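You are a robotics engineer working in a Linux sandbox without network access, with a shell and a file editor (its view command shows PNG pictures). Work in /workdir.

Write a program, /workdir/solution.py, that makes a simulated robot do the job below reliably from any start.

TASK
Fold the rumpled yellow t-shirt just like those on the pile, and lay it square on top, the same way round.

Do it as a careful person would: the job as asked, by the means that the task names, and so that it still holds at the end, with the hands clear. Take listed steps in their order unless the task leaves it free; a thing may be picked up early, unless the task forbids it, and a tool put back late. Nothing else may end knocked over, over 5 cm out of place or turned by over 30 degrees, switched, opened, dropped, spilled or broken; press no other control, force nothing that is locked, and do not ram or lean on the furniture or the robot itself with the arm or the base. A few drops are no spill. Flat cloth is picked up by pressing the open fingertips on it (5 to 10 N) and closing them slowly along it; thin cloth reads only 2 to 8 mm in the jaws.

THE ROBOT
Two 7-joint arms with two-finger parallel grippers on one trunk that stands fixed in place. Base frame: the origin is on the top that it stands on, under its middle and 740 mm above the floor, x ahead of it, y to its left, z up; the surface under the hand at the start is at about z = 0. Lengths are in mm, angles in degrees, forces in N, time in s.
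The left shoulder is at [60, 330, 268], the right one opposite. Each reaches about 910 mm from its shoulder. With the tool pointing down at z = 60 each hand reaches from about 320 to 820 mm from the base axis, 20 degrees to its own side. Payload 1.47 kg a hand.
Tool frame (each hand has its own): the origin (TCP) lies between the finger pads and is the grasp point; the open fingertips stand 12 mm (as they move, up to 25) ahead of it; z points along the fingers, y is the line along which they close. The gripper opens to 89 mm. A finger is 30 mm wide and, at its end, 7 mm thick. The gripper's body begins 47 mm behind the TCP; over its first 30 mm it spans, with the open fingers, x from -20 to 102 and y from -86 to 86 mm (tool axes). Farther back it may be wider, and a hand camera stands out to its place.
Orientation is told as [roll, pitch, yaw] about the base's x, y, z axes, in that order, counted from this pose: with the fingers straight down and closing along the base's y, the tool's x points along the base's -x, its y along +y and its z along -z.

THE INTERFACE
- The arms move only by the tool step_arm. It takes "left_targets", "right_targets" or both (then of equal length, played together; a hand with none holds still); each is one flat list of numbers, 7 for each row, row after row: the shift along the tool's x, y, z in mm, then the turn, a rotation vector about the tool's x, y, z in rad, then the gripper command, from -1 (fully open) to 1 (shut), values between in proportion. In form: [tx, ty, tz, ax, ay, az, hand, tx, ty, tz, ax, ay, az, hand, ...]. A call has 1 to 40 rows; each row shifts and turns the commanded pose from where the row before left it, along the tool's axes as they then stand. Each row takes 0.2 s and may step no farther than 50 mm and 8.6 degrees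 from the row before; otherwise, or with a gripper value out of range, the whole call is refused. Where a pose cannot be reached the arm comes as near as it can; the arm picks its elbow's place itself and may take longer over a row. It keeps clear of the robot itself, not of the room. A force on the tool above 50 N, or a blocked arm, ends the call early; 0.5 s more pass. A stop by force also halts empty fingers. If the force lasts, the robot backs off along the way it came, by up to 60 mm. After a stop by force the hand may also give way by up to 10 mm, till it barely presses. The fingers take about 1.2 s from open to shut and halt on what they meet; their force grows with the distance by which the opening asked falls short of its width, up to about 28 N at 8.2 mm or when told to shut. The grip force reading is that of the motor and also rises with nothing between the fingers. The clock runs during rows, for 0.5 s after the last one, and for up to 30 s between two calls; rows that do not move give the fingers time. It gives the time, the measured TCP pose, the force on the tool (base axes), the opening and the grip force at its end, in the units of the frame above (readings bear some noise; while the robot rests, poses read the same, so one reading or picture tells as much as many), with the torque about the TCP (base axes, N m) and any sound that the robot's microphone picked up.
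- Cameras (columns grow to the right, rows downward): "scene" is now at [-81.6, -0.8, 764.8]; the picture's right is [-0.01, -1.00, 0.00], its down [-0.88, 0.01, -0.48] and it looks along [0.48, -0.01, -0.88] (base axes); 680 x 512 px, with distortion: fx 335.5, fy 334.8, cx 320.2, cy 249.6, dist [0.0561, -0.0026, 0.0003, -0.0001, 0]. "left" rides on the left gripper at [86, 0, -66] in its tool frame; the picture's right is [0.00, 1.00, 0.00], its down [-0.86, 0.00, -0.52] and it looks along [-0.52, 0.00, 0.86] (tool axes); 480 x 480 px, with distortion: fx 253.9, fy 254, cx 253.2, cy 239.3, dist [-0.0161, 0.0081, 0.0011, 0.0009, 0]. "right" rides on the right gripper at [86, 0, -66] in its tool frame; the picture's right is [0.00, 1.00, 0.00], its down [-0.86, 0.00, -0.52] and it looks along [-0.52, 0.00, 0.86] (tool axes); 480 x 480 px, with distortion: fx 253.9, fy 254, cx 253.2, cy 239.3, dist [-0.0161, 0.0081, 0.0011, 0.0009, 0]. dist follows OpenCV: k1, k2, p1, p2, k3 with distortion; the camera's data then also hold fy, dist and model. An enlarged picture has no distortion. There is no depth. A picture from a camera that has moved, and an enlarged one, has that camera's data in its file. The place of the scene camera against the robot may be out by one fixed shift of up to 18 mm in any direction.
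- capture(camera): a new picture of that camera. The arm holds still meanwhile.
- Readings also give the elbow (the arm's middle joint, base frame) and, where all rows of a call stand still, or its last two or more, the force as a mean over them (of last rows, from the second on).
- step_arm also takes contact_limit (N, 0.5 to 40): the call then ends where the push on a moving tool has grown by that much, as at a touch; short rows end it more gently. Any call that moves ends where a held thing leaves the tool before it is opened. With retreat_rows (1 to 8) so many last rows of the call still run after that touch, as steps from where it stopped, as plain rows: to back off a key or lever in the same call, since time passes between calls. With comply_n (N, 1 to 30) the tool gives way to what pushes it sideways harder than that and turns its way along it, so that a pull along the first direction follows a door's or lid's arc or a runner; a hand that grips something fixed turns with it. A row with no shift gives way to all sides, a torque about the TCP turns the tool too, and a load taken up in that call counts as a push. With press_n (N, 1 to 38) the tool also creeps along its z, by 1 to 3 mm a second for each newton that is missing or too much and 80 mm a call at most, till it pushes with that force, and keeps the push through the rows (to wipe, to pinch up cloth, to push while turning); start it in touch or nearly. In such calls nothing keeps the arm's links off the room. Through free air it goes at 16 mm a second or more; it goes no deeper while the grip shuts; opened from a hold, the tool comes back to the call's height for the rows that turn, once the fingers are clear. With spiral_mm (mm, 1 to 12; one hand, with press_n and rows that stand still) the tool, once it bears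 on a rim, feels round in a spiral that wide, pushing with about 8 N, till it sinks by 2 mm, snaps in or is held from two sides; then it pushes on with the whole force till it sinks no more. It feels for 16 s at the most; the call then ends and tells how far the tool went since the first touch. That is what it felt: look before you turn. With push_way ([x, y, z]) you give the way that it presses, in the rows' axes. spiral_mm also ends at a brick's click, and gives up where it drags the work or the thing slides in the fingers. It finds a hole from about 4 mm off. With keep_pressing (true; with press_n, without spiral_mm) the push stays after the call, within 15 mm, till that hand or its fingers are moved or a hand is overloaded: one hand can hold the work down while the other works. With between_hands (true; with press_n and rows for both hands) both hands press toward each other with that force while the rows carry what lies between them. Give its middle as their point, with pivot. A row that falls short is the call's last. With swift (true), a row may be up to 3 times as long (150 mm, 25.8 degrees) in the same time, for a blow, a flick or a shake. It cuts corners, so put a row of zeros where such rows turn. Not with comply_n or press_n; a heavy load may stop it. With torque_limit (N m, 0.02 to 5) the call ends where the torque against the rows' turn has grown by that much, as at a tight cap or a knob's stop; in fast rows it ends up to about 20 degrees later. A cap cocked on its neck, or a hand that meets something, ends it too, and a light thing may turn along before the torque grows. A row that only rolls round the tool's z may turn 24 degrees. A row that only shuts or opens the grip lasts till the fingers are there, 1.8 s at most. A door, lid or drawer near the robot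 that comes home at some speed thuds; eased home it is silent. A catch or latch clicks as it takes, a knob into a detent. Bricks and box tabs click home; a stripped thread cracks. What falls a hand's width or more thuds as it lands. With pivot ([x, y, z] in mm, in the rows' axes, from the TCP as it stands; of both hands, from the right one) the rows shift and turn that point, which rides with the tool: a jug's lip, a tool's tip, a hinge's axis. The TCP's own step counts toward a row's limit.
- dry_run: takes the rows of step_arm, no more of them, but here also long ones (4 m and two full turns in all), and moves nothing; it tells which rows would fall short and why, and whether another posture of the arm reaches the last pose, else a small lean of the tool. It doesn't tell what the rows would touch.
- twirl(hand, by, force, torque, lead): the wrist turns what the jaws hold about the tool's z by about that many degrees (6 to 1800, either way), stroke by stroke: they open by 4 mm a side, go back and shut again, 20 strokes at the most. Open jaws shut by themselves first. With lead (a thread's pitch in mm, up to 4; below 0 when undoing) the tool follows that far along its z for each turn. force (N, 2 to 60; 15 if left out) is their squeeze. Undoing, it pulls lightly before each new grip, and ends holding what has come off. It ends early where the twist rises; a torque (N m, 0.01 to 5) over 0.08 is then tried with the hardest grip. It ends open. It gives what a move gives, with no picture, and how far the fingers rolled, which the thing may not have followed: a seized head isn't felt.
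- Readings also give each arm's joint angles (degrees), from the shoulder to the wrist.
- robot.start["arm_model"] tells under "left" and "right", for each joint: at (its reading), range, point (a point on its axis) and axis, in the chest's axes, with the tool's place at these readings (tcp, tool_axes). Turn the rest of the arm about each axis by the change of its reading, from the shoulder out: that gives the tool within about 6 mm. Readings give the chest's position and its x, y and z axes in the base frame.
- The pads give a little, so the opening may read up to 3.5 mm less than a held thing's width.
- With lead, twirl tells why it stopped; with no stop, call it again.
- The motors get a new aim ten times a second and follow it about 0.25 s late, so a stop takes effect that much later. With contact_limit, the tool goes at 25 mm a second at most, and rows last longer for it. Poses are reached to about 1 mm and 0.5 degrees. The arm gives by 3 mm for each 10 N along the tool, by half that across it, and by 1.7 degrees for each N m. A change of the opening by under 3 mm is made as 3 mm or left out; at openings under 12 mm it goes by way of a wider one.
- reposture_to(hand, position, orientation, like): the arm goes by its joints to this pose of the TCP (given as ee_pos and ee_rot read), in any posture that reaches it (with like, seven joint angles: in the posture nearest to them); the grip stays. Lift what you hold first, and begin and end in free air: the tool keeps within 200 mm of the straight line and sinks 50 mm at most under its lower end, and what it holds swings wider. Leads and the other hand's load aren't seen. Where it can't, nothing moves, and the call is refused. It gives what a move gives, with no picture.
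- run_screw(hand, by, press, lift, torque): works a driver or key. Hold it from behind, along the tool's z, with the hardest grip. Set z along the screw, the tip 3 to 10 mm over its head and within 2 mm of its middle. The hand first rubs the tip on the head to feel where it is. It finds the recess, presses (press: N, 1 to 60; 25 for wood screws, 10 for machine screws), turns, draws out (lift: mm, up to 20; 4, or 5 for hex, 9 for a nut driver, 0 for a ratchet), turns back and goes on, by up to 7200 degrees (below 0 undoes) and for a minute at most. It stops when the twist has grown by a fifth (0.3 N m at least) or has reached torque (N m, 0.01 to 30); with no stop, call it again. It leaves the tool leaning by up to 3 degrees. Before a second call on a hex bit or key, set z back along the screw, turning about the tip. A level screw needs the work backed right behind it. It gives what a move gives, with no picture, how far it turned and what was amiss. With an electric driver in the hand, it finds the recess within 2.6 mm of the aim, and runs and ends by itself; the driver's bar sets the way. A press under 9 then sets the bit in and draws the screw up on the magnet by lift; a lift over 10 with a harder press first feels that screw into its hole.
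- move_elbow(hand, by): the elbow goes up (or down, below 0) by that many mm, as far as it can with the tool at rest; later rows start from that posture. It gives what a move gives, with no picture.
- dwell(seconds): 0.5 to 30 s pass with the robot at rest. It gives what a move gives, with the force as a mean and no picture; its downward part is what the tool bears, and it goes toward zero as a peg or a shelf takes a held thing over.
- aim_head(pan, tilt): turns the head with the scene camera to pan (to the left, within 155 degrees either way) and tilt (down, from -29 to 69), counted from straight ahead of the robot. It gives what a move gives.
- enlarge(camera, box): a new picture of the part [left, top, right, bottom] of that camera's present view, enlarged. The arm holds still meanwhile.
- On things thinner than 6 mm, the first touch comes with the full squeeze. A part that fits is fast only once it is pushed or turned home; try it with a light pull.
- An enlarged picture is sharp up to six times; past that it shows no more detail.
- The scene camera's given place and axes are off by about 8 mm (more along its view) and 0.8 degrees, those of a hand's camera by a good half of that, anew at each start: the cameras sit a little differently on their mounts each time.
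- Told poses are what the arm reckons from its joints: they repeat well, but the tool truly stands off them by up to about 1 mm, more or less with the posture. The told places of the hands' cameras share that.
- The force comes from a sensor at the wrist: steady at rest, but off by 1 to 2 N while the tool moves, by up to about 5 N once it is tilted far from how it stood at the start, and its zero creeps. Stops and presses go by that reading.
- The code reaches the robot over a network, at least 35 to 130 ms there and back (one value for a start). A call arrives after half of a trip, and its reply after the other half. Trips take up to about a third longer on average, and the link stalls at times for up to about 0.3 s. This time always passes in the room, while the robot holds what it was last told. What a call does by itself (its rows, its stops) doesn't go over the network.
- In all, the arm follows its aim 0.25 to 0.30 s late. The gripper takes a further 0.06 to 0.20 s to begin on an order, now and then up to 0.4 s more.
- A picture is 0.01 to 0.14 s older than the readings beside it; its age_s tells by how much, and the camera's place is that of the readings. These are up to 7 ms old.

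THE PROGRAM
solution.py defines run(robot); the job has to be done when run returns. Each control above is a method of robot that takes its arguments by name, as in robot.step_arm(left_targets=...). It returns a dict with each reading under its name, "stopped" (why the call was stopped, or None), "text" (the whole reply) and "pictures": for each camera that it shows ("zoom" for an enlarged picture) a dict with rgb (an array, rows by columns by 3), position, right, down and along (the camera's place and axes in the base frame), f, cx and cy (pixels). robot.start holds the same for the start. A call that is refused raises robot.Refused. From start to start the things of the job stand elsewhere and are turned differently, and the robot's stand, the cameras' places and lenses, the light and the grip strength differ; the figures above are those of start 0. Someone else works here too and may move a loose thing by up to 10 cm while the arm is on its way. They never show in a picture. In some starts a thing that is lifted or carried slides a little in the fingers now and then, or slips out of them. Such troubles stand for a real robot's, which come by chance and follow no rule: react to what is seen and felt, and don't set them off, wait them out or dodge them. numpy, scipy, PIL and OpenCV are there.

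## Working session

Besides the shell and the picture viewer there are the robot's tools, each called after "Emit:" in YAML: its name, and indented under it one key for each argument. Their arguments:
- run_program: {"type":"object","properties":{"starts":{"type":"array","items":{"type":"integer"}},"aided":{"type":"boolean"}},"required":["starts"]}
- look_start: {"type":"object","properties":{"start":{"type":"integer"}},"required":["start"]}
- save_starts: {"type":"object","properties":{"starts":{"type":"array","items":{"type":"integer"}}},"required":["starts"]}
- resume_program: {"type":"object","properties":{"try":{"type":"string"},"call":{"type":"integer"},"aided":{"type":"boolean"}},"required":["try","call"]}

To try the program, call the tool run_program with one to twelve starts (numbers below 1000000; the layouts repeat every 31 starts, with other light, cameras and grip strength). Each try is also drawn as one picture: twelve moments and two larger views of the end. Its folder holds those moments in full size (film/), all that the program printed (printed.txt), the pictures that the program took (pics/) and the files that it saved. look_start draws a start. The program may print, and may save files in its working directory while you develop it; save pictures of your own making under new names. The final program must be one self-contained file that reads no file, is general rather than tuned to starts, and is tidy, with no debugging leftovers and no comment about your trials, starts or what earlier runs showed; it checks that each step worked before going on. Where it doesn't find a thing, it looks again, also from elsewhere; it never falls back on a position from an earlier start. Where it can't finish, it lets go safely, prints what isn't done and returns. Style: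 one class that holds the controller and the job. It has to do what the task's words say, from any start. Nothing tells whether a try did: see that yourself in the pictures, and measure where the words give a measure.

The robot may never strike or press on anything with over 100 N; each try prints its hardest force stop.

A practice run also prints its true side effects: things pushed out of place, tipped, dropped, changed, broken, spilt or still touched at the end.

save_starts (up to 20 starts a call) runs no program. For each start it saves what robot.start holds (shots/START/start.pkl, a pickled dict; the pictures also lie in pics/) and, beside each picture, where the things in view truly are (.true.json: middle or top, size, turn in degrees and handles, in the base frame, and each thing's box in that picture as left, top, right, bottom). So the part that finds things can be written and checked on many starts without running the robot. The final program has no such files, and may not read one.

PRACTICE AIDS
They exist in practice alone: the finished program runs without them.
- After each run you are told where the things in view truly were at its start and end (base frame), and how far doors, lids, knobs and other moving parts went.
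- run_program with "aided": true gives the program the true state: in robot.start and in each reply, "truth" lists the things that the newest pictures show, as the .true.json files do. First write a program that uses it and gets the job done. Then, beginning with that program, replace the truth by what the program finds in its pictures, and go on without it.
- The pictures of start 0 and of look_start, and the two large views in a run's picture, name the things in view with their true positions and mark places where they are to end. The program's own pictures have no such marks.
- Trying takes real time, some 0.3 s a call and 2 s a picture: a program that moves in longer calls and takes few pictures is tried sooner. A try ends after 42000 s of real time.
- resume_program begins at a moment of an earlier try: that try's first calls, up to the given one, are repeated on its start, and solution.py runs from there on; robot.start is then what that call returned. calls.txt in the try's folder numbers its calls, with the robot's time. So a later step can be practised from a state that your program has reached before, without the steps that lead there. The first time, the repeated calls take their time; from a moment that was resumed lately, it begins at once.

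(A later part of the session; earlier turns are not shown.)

```bash
cd /workdir/dev; wc -l core.py job.py log.py exp.py; cat core.py
```

```text
  638 core.py
  782 job.py
   44 log.py
   35 exp.py
 1499 total
"""Spread out a rumpled t-shirt, fold it like those on the pile and lay it on top."""
import itertools

import cv2
import numpy as np
from scipy import ndimage, optimize
from scipy.spatial.transform import Rotation

HANDS = ("left", "right")
OTHER = {"left": "right", "right": "left"}
SIDE = {"left": 1, "right": -1}
SHOULDER = {"left": np.array([60.0, 330.0]), "right": np.array([60.0, -330.0])}
SHOULDER_Z = 268.0
SHOULDER_MARGIN = 25.0      # the robot keeps this much more room round an upper arm than it fills
OPEN = 88.8                 # widest opening of the jaws
TIP = 24.5                  # how far nearly shut fingertips stand ahead of the TCP
TWIST = 150.0               # how far a wrist may be wound either way
CELL = 2.0                  # size of a cell in the plan views of the table
PLAN_CORNER = np.array([-100.0, -800.0])
PLAN_SHAPE = (550, 800)
HEAD_TILT = 52.0
HAND_CAMERA = np.array([86.0, 0.0, -66.0])
PINCH = 50.0                # opening at which the fingertips are set on cloth
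FIRM_GRIP = 2.2             # the least opening at which the jaws hold both layers of the shirt
SPLAY = 42.0                # how far a held corner is turned from the line between the hands, at most
DRAW = 330.0                # how far one hand drags the shirt to lay its lower end out
SWAP_RUN = 330.0            # how far the hem is dragged when it is only put down
GRIPS = 12                  # how often the shirt is held up before it is taken afresh
ATTEMPTS = 10
LAST_START = 700.0          # the time after which no new attempt is begun

# The flat shirt, as (from the hem towards the collar, to the left of its middle line).
SHIRT_SIDE = np.array([[0, 159], [258, 160], [255, 200], [338, 253], [392, 138], [427, 62], [440, 50]], float)
SHIRT = np.vstack([SHIRT_SIDE, [[421, 0]], SHIRT_SIDE[::-1] * [1, -1]])
SHIRT_DROP = 450.0          # how far it hangs under the hands when held by its hem
SHOULDER_TIP = np.array([388.0, 145.0])     # where the shoulder meets the sleeve
BY_HEM = (479.0, 14.0)      # where the hands begin and end, counted from the hem, when they lay it out
BY_SHOULDERS = (-40.0, 370.0)
SLEEVE = 320.0              # from the hem to where a sleeve is pinched
DAISY = 278.0               # from the hem to the daisy's middle
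DAISY_AREA = 6200.0
SIDE_CREASE = 85.0          # from the middle line to where a side is pinched
CREASE_ENDS = (14.0, 392.0)
CREASE_TAPER = 4.0          # how much nearer to the middle line the second side is pinched at its shoulder
# For each side in turn: how far inward and how high its crease is lifted, and how far beyond its place it is laid back.
TUCKS = {1: (185.0, 205.0, 14.0), -1: (150.0, 163.0, 4.0)}
STRIP_WIDTH = 170.0         # of the shirt with both sides folded under
CROSS_CREASE = 203.0        # from the hem to the last crease
CROSS_GRIP = 36.0           # how far inside the folded sides that crease is pinched
CROSS_ROLL = 11.0           # how far the hands then roll, so that the hanging sides stay shut

# A folded shirt: its whole size, that of its flat top, and where the daisy is on it.
PILE_SIZE = (229.0, 189.0)
FOLDED_SIZE = (216.0, 175.0)
DAISY_OFFSET = 46.0
PILE_TOP = 55.0
FOLDED_HEIGHT = 21.0
# The fingertips' way as they draw the doubled shirt over the pile: ahead of its middle, over its top, share of the lean.
LANDING = ((135, 180, 0), (60, 140, 0.1), (-35, 62, 0.55), (-92, 20, 1))
FOLDED_OUTLINE = np.array([[-0.5, -0.5], [0.43, -0.5], [0.5, -0.3], [0.5, 0.3], [0.43, 0.5], [-0.5, 0.5]])


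def unit(degrees):
    a = np.radians(degrees)
    return np.stack([np.cos(a), np.sin(a)], -1)


def bearing(v):
    v = np.asarray(v, float)
    return np.degrees(np.arctan2(v[..., 1], v[..., 0]))


def wrap(degrees):
    return (degrees + 180.0) % 360.0 - 180.0


def length(v):
    return np.linalg.norm(v, axis=-1)


def at_height(points, z):
    points = np.asarray(points, float)
    return np.concatenate([points, np.broadcast_to(z, points.shape[:-1])[..., None]], -1)


def placed(points, origin, direction):
    """Points given as (ahead, to the left) in a frame at origin that faces direction."""
    points = np.asarray(points, float)
    return origin + points[..., :1] * unit(direction) + points[..., 1:] * unit(direction + 90)


def local(points, origin, direction):
    """The reverse of placed."""
    return placed(np.asarray(points, float) - origin, 0, -direction)


def rim_points(polygon, spacing):
    """Evenly spaced points along a clockwise polygon, and the outward direction at each."""
    sides = np.roll(polygon, -1, 0) - polygon
    ends = np.cumsum(length(sides))
    way = np.arange(spacing / 2, ends[-1], spacing)
    side = np.searchsorted(ends, way)
    return polygon[side] + sides[side] * (1 - (ends[side] - way) / length(sides)[side])[:, None], bearing(sides)[side] + 90


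def cover(polygon):
    """Points that leave no large part of a polygon out."""
    polygon = np.asarray(polygon, float)
    rim = np.vstack([polygon, rim_points(polygon, 80)[0]])
    return np.vstack([rim, 0.4 * rim[::3] + 0.6 * rim.mean(0)])


class GiveUp(Exception):
    """The job cannot go on."""


class Lost(Exception):
    """A step did not work; the shirt has to be taken up afresh."""


class ShirtFolder:
    def __init__(self, robot):
        self.robot = robot
        self.reading = robot.start
        self.pose = {}
        self.command = {}
        self.camera_error = np.zeros(6)
        self.scene = robot.start["pictures"]["scene"]
        cells = np.stack(np.indices(PLAN_SHAPE), -1)
        self.grid = PLAN_CORNER + CELL * cells
        self.table = None
        self.pile = None
        self.outward = {}
        self.splay = 0.0
        self.room = self.clear = None
        self.ease, self.aloft = {}, {}
        self.from_pile = None
        self.stage = None
        self.wood = None
        self.way = 1
        self.over_pile = False

    def note(self, *words):
        pass

    # ------------------------------------------------------------------ arms
    # A pose is [x, y, z, heading, lean x, lean y, opening]. The heading is the
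    # side that the hand's camera is on, the jaws close across it, and the lean
    # is how far the fingers point away from straight down.

    @staticmethod
    def reach_lean(hand, poses):
        """The lean along the arm that has to be added so that the wrist is neither too far nor too near."""
        offset = poses[..., :2] - SHOULDER[hand]
        radius = length(offset)
        along = offset / radius[..., None]
        angles = np.arange(-60.0, 80.0, 0.25)
        sine, cosine = np.sin(np.radians(angles)), np.cos(np.radians(angles))
        out = radius[..., None] - 247 * sine - 76 * cosine
        wrist = np.hypot(out, poses[..., 2:3] - SHOULDER_Z + 247 * cosine - 76 * sine)
        least = angles[np.argmin(np.maximum(wrist, 628), -1)]
        most = np.clip(np.minimum(0.45 * (radius - 195), 0.28 * (radius - 195)), -35, 90)
        asked = (poses[..., 4:6] * along).sum(-1)
        return along * (np.clip(asked, least, most) - asked)[..., None]

    def attitude(self, hand, poses):
        lean = np.radians(poses[:, 4:6] + self.reach_lean(hand, poses))
        tilt = Rotation.from_rotvec(np.c_[lean[:, 1], -lean[:, 0], np.zeros(len(lean))])
        return tilt * Rotation.from_euler("z", poses[:, 3], degrees=True) * Rotation.from_euler("x", np.pi)

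    def measured(self, hand):
        turn = Rotation.from_euler("xyz", self.reading[hand + "_ee_rot"], degrees=True)
        return np.array(self.reading[hand + "_ee_pos"], float), turn * Rotation.from_euler("y", np.pi)

    def adopt(self, hand):
        """Take the measured pose for the commanded one."""
        position, turn = self.measured(hand)
        fingers = turn.apply([0, 0, 1])
        lean = unit(bearing(fingers)) * np.degrees(np.arccos(np.clip(-fingers[2], -1, 1)))
        upright = Rotation.from_rotvec(np.radians([-lean[1], lean[0], 0])) * turn
        arm = bearing(position[:2] - SHOULDER[hand])
        guess = self.pose[hand][3] if hand in self.pose else arm + SIDE[hand] * self.reading[hand + "_joint angles"][6]
        heading = guess + wrap(bearing(upright.apply([1, 0, 0])) - guess)
        last = self.pose.get(hand, np.r_[position, heading, lean, OPEN])
        added = self.reach_lean(hand, np.r_[position, last[3:]])
        self.pose[hand] = np.r_[position, heading, lean - added, last[6]]
        self.command[hand] = position, turn

    def goal(self, hand, xy=None, z=None, heading=None, lean=None, opening=None, start=None):
        """The hand's present pose (or start) with some parts changed."""
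        pose = np.array(self.pose[hand] if start is None else start)
        for part, value in ((np.s_[:2], xy), (2, z), (3, heading), (np.s_[4:6], lean), (6, opening)):
            if value is not None:
                pose[part] = value
        return pose

    def sample(self, paths, steps):
        """Cut paths of equally many poses into rows that step no farther than allowed."""
        rows = {hand: [] for hand in paths}
        for leg, step in enumerate(np.broadcast_to(steps, len(next(iter(paths.values()))))):
            turn = np.radians(min(8.2 * max(step, 46) / 46, 24))
            share = np.linspace(0, 1, 41)[:, None]
            ends = {hand: (path[leg - 1] if leg else self.pose[hand], path[leg]) for hand, path in paths.items()}
            cost = np.full(40, 1e-6)
            for hand, (a, b) in ends.items():
                poses = a + share * (b - a)
                turns = self.attitude(hand, poses)
                cost = np.maximum(cost, length(np.diff(poses[:, :3], axis=0)) / step)
                cost = np.maximum(cost, (turns[:-1].inv() * turns[1:]).magnitude() / turn)
            total = np.r_[0, np.cumsum(cost)]
            count = int(np.ceil(total[-1] - 1e-3)) or 1
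            share = np.interp(np.arange(1, count + 1) / count * total[-1], total, share[:, 0])[:, None]
            for hand, (a, b) in ends.items():
                rows[hand].extend(a + share * (b - a))
        return {hand: np.array(poses) for hand, poses in rows.items()}

    def targets(self, hand, poses, most=180.0):
        """The rows that lead through poses, each turning by most degrees at most, and the command that they leave."""
        position, turn = self.command[hand]
        rows = []
        for pose, aim in zip(poses, self.attitude(hand, poses)):
            step = (turn.inv() * aim).as_rotvec()
            step /= max(1, np.degrees(length(step)) / most)
            rows.append(np.r_[turn.inv().apply(pose[:3] - position), step, np.clip(1 - 2 * pose[6] / OPEN, -1, 1)])
            position, turn = pose[:3].copy(), turn * Rotation.from_rotvec(step)
        return np.ravel(rows).tolist(), (position, turn)

    def move(self, paths, steps=46, **options):
        """Move the hands through their poses, together. Returns why the move stopped, or None.

        The steps are the length of a row, for all legs of the paths or for each.
        """
        rows = self.sample({hand: np.atleast_2d(path) for hand, path in paths.items()}, steps)
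        if swift := np.max(steps) > 46:
            options["swift"] = True
        for first in range(0, len(next(iter(rows.values()))), 40):
            part = {hand: poses[first:first + 40] for hand, poses in rows.items()}
            orders = {hand: self.targets(hand, poses, 25.5 if swift else 8.5) for hand, poses in part.items()}
            self.reading = self.robot.step_arm(**{hand + "_targets": orders[hand][0] for hand in part}, **options)
            stopped = self.reading["stopped"]
            for hand, poses in part.items():
                self.pose[hand], self.command[hand] = poses[-1].copy(), orders[hand][1]
                position, turn = self.measured(hand)
                miss = length(position - poses[-1, :3])
                twist = np.degrees((turn.inv() * self.command[hand][1]).magnitude())
                pushed = length(self.force(hand)) > 4
                if stopped or "press_n" in options or miss > (12 if pushed else 2) or twist > 3:
                    self.adopt(hand)
            self.note("move", part, options)
            if stopped:
                return stopped
        return None

    def travel(self, paths, steps=46, tolerance=15):
        """A move that has to arrive."""
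        ends = {hand: np.atleast_2d(path)[-1] for hand, path in paths.items()}
        stopped = self.move(paths, steps)
        if stopped or any(length(self.measured(hand)[0] - end[:3]) > tolerance for hand, end in ends.items()):
            raise Lost(stopped or "a hand did not get to its place")

    def force(self, hand):
        return np.array(self.reading[hand + "_wrist_force"], float)

    def holds(self, hand):
        return self.pose[hand][6] < 1 and self.reading[hand + "_gripper_width"] > 0.7

    def parked(self, hand):
        return np.array([370, 340 * SIDE[hand], 330, 0, 0, 0, 50.0])

    def set_posture(self, hand):
        """Bring the arm to its parking place with the elbow up and the wrist unwound."""
        try:
            self.reading = self.robot.reposture_to(hand=hand, position=self.parked(hand)[:3].tolist(),
                                                   orientation=[0, 0, 180], like=[0, -31, 0, 129, 0, 82, 0])
        except self.robot.Refused as refusal:
            self.note("refused", refusal)
            self.adopt(hand)
            self.move({hand: self.parked(hand)})
        else:
            self.pose[hand] = self.goal(hand, opening=self.reading[hand + "_gripper_width"], start=self.parked(hand))
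            self.adopt(hand)

    @staticmethod
    def twist(hand, pose):
        """How far the wrist is wound from its middle."""
        return pose[3] - bearing(pose[:2] - SHOULDER[hand])

    # --------------------------------------------------------------- cameras

    def project(self, picture, points, error=None):
        """Where points of the base frame show in a picture; its camera's error is the scene camera's unless given."""
        error = self.camera_error if error is None else error
        axes = np.array([picture["right"], picture["down"], picture["along"]], float)
        axes = axes @ Rotation.from_rotvec(error[3:]).as_matrix().T
        seen = (np.asarray(points, float) - picture["position"] - error[:3]) @ axes.T
        depth = np.maximum(seen[..., 2], 1.0)
        x, y = np.clip(seen[..., 0] / depth, -1.8, 1.8), np.clip(seen[..., 1] / depth, -1.8, 1.8)
        if picture.get("dist") is not None:
            k1, k2, p1, p2, k3 = picture["dist"]
            r = x * x + y * y
            gain = 1 + r * (k1 + r * (k2 + r * k3))
            x, y = (x * gain + 2 * p1 * x * y + p2 * (r + 2 * x * x),
                    y * gain + 2 * p2 * x * y + p1 * (r + 2 * y * y))
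        return np.stack([picture["f"] * x + picture["cx"], picture.get("fy", picture["f"]) * y + picture["cy"]], -1)

    def resample(self, picture, points, error=None):
< truncated lines 313-393 >
...f.project(picture, points[row + 24, column + 26])

    def calibrate(self):
        """Show the fingertips to the scene camera and correct its place and aim by them."""
        sights = []
        for x, y, z in ((420, 230, 150), (325, 125, 140), (430, 90, 130)):
            poses = {}
            for hand in HANDS:
                position = np.array([x, y * SIDE[hand], z], float)
                ray = position - self.scene["position"]
                ray /= length(ray)
                inward = np.r_[unit(-70 * SIDE[hand]), 0.0]
                fingers = inward - ray * (inward @ ray)
                fingers /= length(fingers)
                lean = unit(bearing(fingers)) * np.degrees(np.arccos(-fingers[2]))
                upright = Rotation.from_rotvec(np.radians([-lean[1], lean[0], 0]))
                heading = wrap(2 * bearing(upright.apply(np.cross(ray, fingers)))) / 2
                poses[hand] = np.r_[position, heading, lean, 0]
            self.move(poses, 110)
            picture = self.zoom([poses[hand][:3] + [d, d, 0] for hand in HANDS for d in (-90, 90)])
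            sights += [(picture, *sight) for hand in HANDS if (sight := self.find_fingertips(hand, picture))]
        if len(sights) < 2:
            raise GiveUp("the scene camera does not show the fingertips")
        spread = np.r_[10, 10, 12, np.radians([0.6, 0.6, 0.6])]

        def misfit(scaled):
            errors = [(self.project(picture, tip, scaled * spread) - pixel) * 800 / picture["f"]
                      for picture, tip, pixel in sights]
            return np.r_[np.ravel(errors), scaled]

        fit = optimize.least_squares(misfit, np.zeros(6), loss="soft_l1", f_scale=2)
        self.camera_error = fit.x * spread
        self.note("calibration", np.round(fit.fun, 1), np.round(self.camera_error, 3))

    # ---------------------------------------------------------------- seeing

    @staticmethod
    def hues(rgb):
        """How much redder than green and how much greener than blue each pixel is, and its brightness."""
        light = np.log(cv2.GaussianBlur(rgb.astype(np.float32), (0, 0), 0.7) + 4)
        return light[..., 0] - light[..., 1], light[..., 1] - light[..., 2], light.max(-1)

    def wood_colour(self, rgb, where):
        """The hues of the table top in a part of a plan view."""
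        red, green, light = self.hues(rgb)
        bare = where & (green - 0.5 * red < 0.4) & (red > 0.05) & (light > 3.8)
        return np.array([np.median(layer[bare if bare.any() else where]) for layer in (red, green, light)])

    def colours(self, rgb, wood=None):
        """Masks of the yellow cloth and of the daisy's white petals and red middle."""
        red, green, light = self.hues(rgb)
        wood_red, wood_green, wood_light = self.wood if wood is None else wood
        glare = np.maximum(light - 5.42, 0)
        red, green, light = red - wood_red, green - wood_green, light - wood_light
        yellow = (green - 0.5 * red > np.maximum(0.2 - 0.27 * light, 0.08) - glare) & (light > -1.7)
        white = (red + green < -0.3 * (wood_red + wood_green)) & (light > -0.6)
        heart = (red - green > 0.35) & (red > 0.12) & (light > -0.7)
        return yellow, white, heart

    def find_table(self, picture):
        """Learn the table top's colour and find the straight edges where it ends against the darker floor."""
        plan = self.plan_view(picture, 0)
        self.wood = self.wood_colour(plan, length(self.grid - [300, 0]) < 260)
        red, green, light = (cv2.GaussianBlur(layer - mean, (0, 0), 1.5)
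                             for layer, mean in zip(self.hues(plan), self.wood))
        wood = (np.abs(red - 0.5 * green) < 0.09) & (np.abs(green) < 0.2) & (light > -0.9)
        wood = cv2.morphologyEx(wood.astype(np.uint8), cv2.MORPH_OPEN, np.ones((7, 7), np.uint8))
        floor = (red - 0.5 * green > 0.12) | (light < -1.0)
        rim = (cv2.dilate(wood, np.ones((3, 3), np.uint8)) > wood) & (ndimage.distance_transform_edt(~floor) < 5)
        smooth = cv2.GaussianBlur(wood.astype(np.float32), (0, 0), 3)
        outward = bearing(-np.stack(np.gradient(smooth), -1)[rim])
        points = self.grid[rim] - [250, 0]

        def edge(direction):
            offsets = points[np.abs(wrap(outward - direction)) < 15] @ unit(direction)
            counts = np.convolve(np.bincount((offsets[offsets > 150] / 3).astype(int), minlength=3), [1, 1, 1], "same")
            return counts.max(), 3 * np.argmax(counts) + 1.5

        turn = max(np.arange(0, 90, 0.5), key=lambda a: sum(edge(a + 90 * k)[0] for k in range(4)))
        self.table = np.full(PLAN_SHAPE, 500.0)
        for direction in turn + 90 * np.arange(4):
            support, offset = edge(direction)
            self.note("edge", direction, support, offset)
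            if support * CELL > 120:
                self.table = np.minimum(self.table, offset - (self.grid - [250, 0]) @ unit(direction))
        if self.table.min() == 500:
            raise GiveUp("the table's edges are not in sight")

    def pile_outline(self, pile):
        """The outline of the pile as the scene camera sees it against the level of its top."""
        x, y, direction, height = pile
        corners = placed(FOLDED_OUTLINE * FOLDED_SIZE, np.array([x, y]), direction)
        return self.hull(np.vstack([corners, self.shadow(at_height(corners, 8.0), height)]))

    def find_daisies(self, white, heart):
        labels, _ = ndimage.label(heart & (self.table > 0))
        found = []
        for label in np.flatnonzero(np.bincount(labels.ravel())[1:] * CELL ** 2 > 300) + 1:
            daisy = self.grid[labels == label].mean(0)
            if self.lookup(white, daisy + 30 * unit(np.arange(0, 360, 10))).mean() > 0.7:
                found.append(daisy)
        return found

    def find_pile(self, picture, height):
        """The pile as [x, y, direction of the collar, height], or None. Once known, it is sought near its place."""
        yellow, white, heart = self.colours(self.plan_view(picture, height))
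        best, best_quality = None, 0.45
        for daisy in self.find_daisies(white, heart):
            if self.pile is not None and length(daisy - placed([-DAISY_OFFSET, 0], self.pile[:2], self.pile[2])) > 140:
                continue
            cloth = cv2.GaussianBlur((yellow | (length(self.grid - daisy) < 56)).astype(np.float32), (0, 0), 1.2)

            def contrast(place, margin):
                outline = self.pile_outline(np.r_[place, height])
                rim, outward = rim_points(outline[::-1], 8)
                across = margin * unit(outward)
                step = self.lookup(cloth, rim - across) - self.lookup(cloth, rim + across)
                return step.mean() - 0.01 * length(placed([-DAISY_OFFSET, 0], place[:2], place[2]) - daisy)

            place = max((np.r_[daisy + DAISY_OFFSET * unit(a), a] for a in range(0, 360, 5)),
                        key=lambda guess: contrast(guess, 9))
            for margin in (7, 4):
                place = optimize.minimize(lambda guess: -contrast(guess, margin), place, method="Nelder-Mead", options={
                    "initial_simplex": place + np.vstack([np.zeros(3), np.diag([4, 4, 3])]),
                    "xatol": 0.4, "fatol": 0.002}).x
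            quality = contrast(place, 10)
            self.note("pile", np.round(place, 1), round(quality, 2), "daisy", daisy.round())
            if quality > best_quality:
                best, best_quality = np.r_[place, height], quality
        return best

    def arm_balls(self, hand, pose):
        """Balls [x, y, z, radius] that roughly fill the arm and hand at a pose, the elbow being up."""
        frame = self.attitude(hand, pose[None])[0].as_matrix()
        jaw = pose[6] / 2
        parts = np.array([[0, jaw, 5, 18], [0, -jaw, 5, 18], [0, jaw / 2 + 28, -45, 28], [0, -jaw / 2 - 28, -45, 28],
                          [0, 0, -80, 42], [0, 0, -130, 44], [0, 0, -185, 46], [0, 0, -247, 52],
                          [88, 0, -70, 24], [60, 0, -110, 16], [-50, 0, -120, 26]], float)
        parts[:, :3] = pose[:3] + parts[:, :3] @ frame.T
        shoulder = np.r_[SHOULDER[hand], SHOULDER_Z]
        along = np.r_[unit(bearing(parts[7, :2] - SHOULDER[hand])), 0]
        wrist = parts[7, :3] - 76 * np.cross(np.cross(frame[:, 2], along), frame[:, 2])
        span = np.clip(length(wrist - shoulder), 60, 648)
        rise = np.arctan2(wrist[2] - SHOULDER_Z, (wrist - shoulder) @ along)
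        rise += np.arccos((298 ** 2 + span ** 2 - 351 ** 2) / (2 * 298 * span))
        elbow = shoulder + 298 * (np.cos(rise) * along + [0, 0, np.sin(rise)])
        links = [np.c_[np.linspace(a, b, 5), np.full(5, radius)] for a, b, radius in
                 ((wrist, elbow, 56), (elbow, shoulder, 66), (shoulder, shoulder * [1, 1, 0], 72))]
        return np.vstack([parts, *links])

    def clearance(self, left, right):
        """For each stage of the arms' balls, the least gap between them, or to the post, pile or table."""
        gaps = length(left[:, :, None, :3] - right[:, None, :, :3]) - left[:, :, None, 3] - right[:, None, :, 3]
        gaps[:, 16:] -= SHOULDER_MARGIN
        gaps[:, :, 16:] -= SHOULDER_MARGIN
        bodies = np.concatenate(np.broadcast_arrays(left[:, 2:12], right[:, 2:12]), 1)
        from_post = length(bodies[..., :2] - [20, 0]) - 55
        from_pile = np.maximum(self.lookup(self.from_pile, bodies[..., :2]), bodies[..., 2] - self.pile[3])
        from_things = np.minimum.reduce([from_post, from_pile, bodies[..., 2] + 12])
        return np.minimum(gaps.min((1, 2)), (from_things - bodies[..., 3]).min(1))

    def hidden(self, z=4.0):
        """The part of the level at height z that the arms hide from the scene camera."""
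        mask = np.zeros(PLAN_SHAPE, np.uint8)
        eye = self.scene["position"][2]
        for hand in HANDS:
            balls = self.arm_balls(hand, self.pose[hand])
            for ball in balls[balls[:, 2] < eye - 150]:
                centre = self.shadow(ball[:3], z)
                slant = length(ball[:3] - self.scene["position"]) / (eye - ball[2])
                radius = (ball[3] + 6) * (eye - z) / (eye - ball[2]) / CELL
                axes = int(radius * slant), int(radius)
                angle = 90 - bearing(centre - self.scene["position"][:2])
                cv2.ellipse(mask, tuple(int(c) for c in (centre - PLAN_CORNER)[::-1] / CELL), axes, angle, 0, 360, 1, -1)
        return mask > 0

    def pile_shadow(self, z, margin):
        outline = self.shadow(at_height(self.pile_outline(self.pile), self.pile[3]), z)
        return self.inside_by(self.fill(outline)) > -margin

    def see_shirt(self, picture):
        """Masks of the shirt on the table and of what shows of its daisy."""
        yellow, white, heart = self.colours(self.plan_view(picture))
        allowed = (self.table > -40) & ~self.pile_shadow(4.0, 10)
        yellow = self.despeckled(yellow & allowed)
        daisy = self.hugged((white | heart) & allowed & ~self.hidden(), yellow)
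        cloth = cv2.morphologyEx((yellow | daisy).astype(np.uint8), cv2.MORPH_CLOSE, np.ones((5, 5), np.uint8)) > 0
        cloth = ndimage.binary_fill_holes(self.largest(cloth))
        return cloth, daisy & cloth

    def outline(self, mask):
        contours, _ = cv2.findContours(mask.astype(np.uint8), cv2.RETR_EXTERNAL, cv2.CHAIN_APPROX_NONE)
        return PLAN_CORNER + CELL * max(contours, key=len)[:, 0, ::-1]

    def tips(self, mask, radius=44):
        """Corners that stick out of a mask, as (point, outward direction, angle), sharpest first."""
        reach = int(radius / CELL)
        offsets = np.indices((2 * reach + 1,) * 2) - reach
        disc = (np.hypot(*offsets) <= reach).astype(np.float32)
        layers = [cv2.filter2D(mask.astype(np.float32), -1, disc * k / disc.sum()) for k in (1, *offsets)]
        rim = self.outline(mask)
        share, *pull = (self.lookup(layer, rim) for layer in layers)
        found = []
        for i in np.argsort(share):
            if share[i] < 0.42 and all(length(rim[i] - tip[0]) > 50 for tip in found):
                found.append((rim[i], bearing([-pull[0][i], -pull[1][i]]), 360 * share[i]))
        return found

    def match_shirt(self, cloth, frame):
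        """Fit the flat shirt's sides, shoulders and collar to the cloth's edge, starting from a frame.

        Returns [x, y, direction] of the hem's middle and the share of those edges that is matched.
        """
        depth, seen = self.inside_by(cloth), ~self.hidden() & ~self.pile_shadow(4.0, 14)
        rim, outward = rim_points(SHIRT, 10)
        steady = (rim[:, 0] > 380) | ((rim[:, 0] > 60) & (rim[:, 0] < 230))
        rim, outward = rim[steady], outward[steady]

        def score(frames):
            origin, direction = frames[..., None, :2], frames[..., None, 2]
            points, across = placed(rim, origin, direction), 6 * unit(outward + direction)
            inner, outer = self.lookup(depth, points - across), self.lookup(depth, points + across)
            along = np.clip(1.1 - np.abs(inner + outer) / 44, 0, 1) * (inner - outer > 7)
            return (along * self.lookup(seen, points)).mean(-1)

        frames = np.array([np.r_[placed([x, y], frame[:2], frame[2]), frame[2] + a]
                           for x in range(-75, 31, 15) for y in range(-30, 31, 15) for a in range(-9, 10, 3)])
        frames = frames[np.argsort(-score(frames))[:10]]
        nudges = np.indices((3, 3, 3)).reshape(3, -1).T - 1
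        for size in (8, 4, 4, 2, 1):
            middles = placed([300, 0], frames[:, :2], frames[:, 2])[:, None] + size * nudges[:, :2]
            directions = frames[:, 2:] + 0.25 * size * nudges[:, 2]
            trials = np.dstack([placed([-300, 0], middles, directions), directions])
            scores = score(trials)
            frames = trials[np.arange(len(frames)), scores.argmax(1)]
        return frames[scores.max(1).argmax()], scores.max()

    def see_hanging(self):
        """How far the shirt hangs under the hands, and whether its daisy faces the robot."""
        a, b = (self.pose[hand][:3] for hand in HANDS)
        along, heights = np.meshgrid(np.arange(-120, length(b - a) + 120, CELL), np.arange(a[2] + 70, -150, -CELL))
        points = at_height(a[:2] + along[..., None] * unit(bearing(b - a)), heights)
        picture = self.zoom(points[::10, ::10])
        yellow, _, _ = self.colours(self.resample(picture, points))
        yellow &= self.lookup(self.pile_shadow(0.0, 12), self.shadow(points, 0.0)) < 0.5
        cloth = self.largest(self.despeckled(yellow & (heights < a[2])))
        if cloth.sum() * CELL ** 2 < 8000:
            raise Lost("the shirt does not hang from the hands")
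        middle = (np.abs(along - length(b - a) / 2) < 110) & (heights < a[2] - 140)
        radius = self.inside_by(self.hugged(~yellow & middle, cloth)).max()
        self.note("hanging", round(length(b - a)), a[2] - heights[cloth].min(), radius)
        return a[2] - heights[cloth].min(), radius > 29
```

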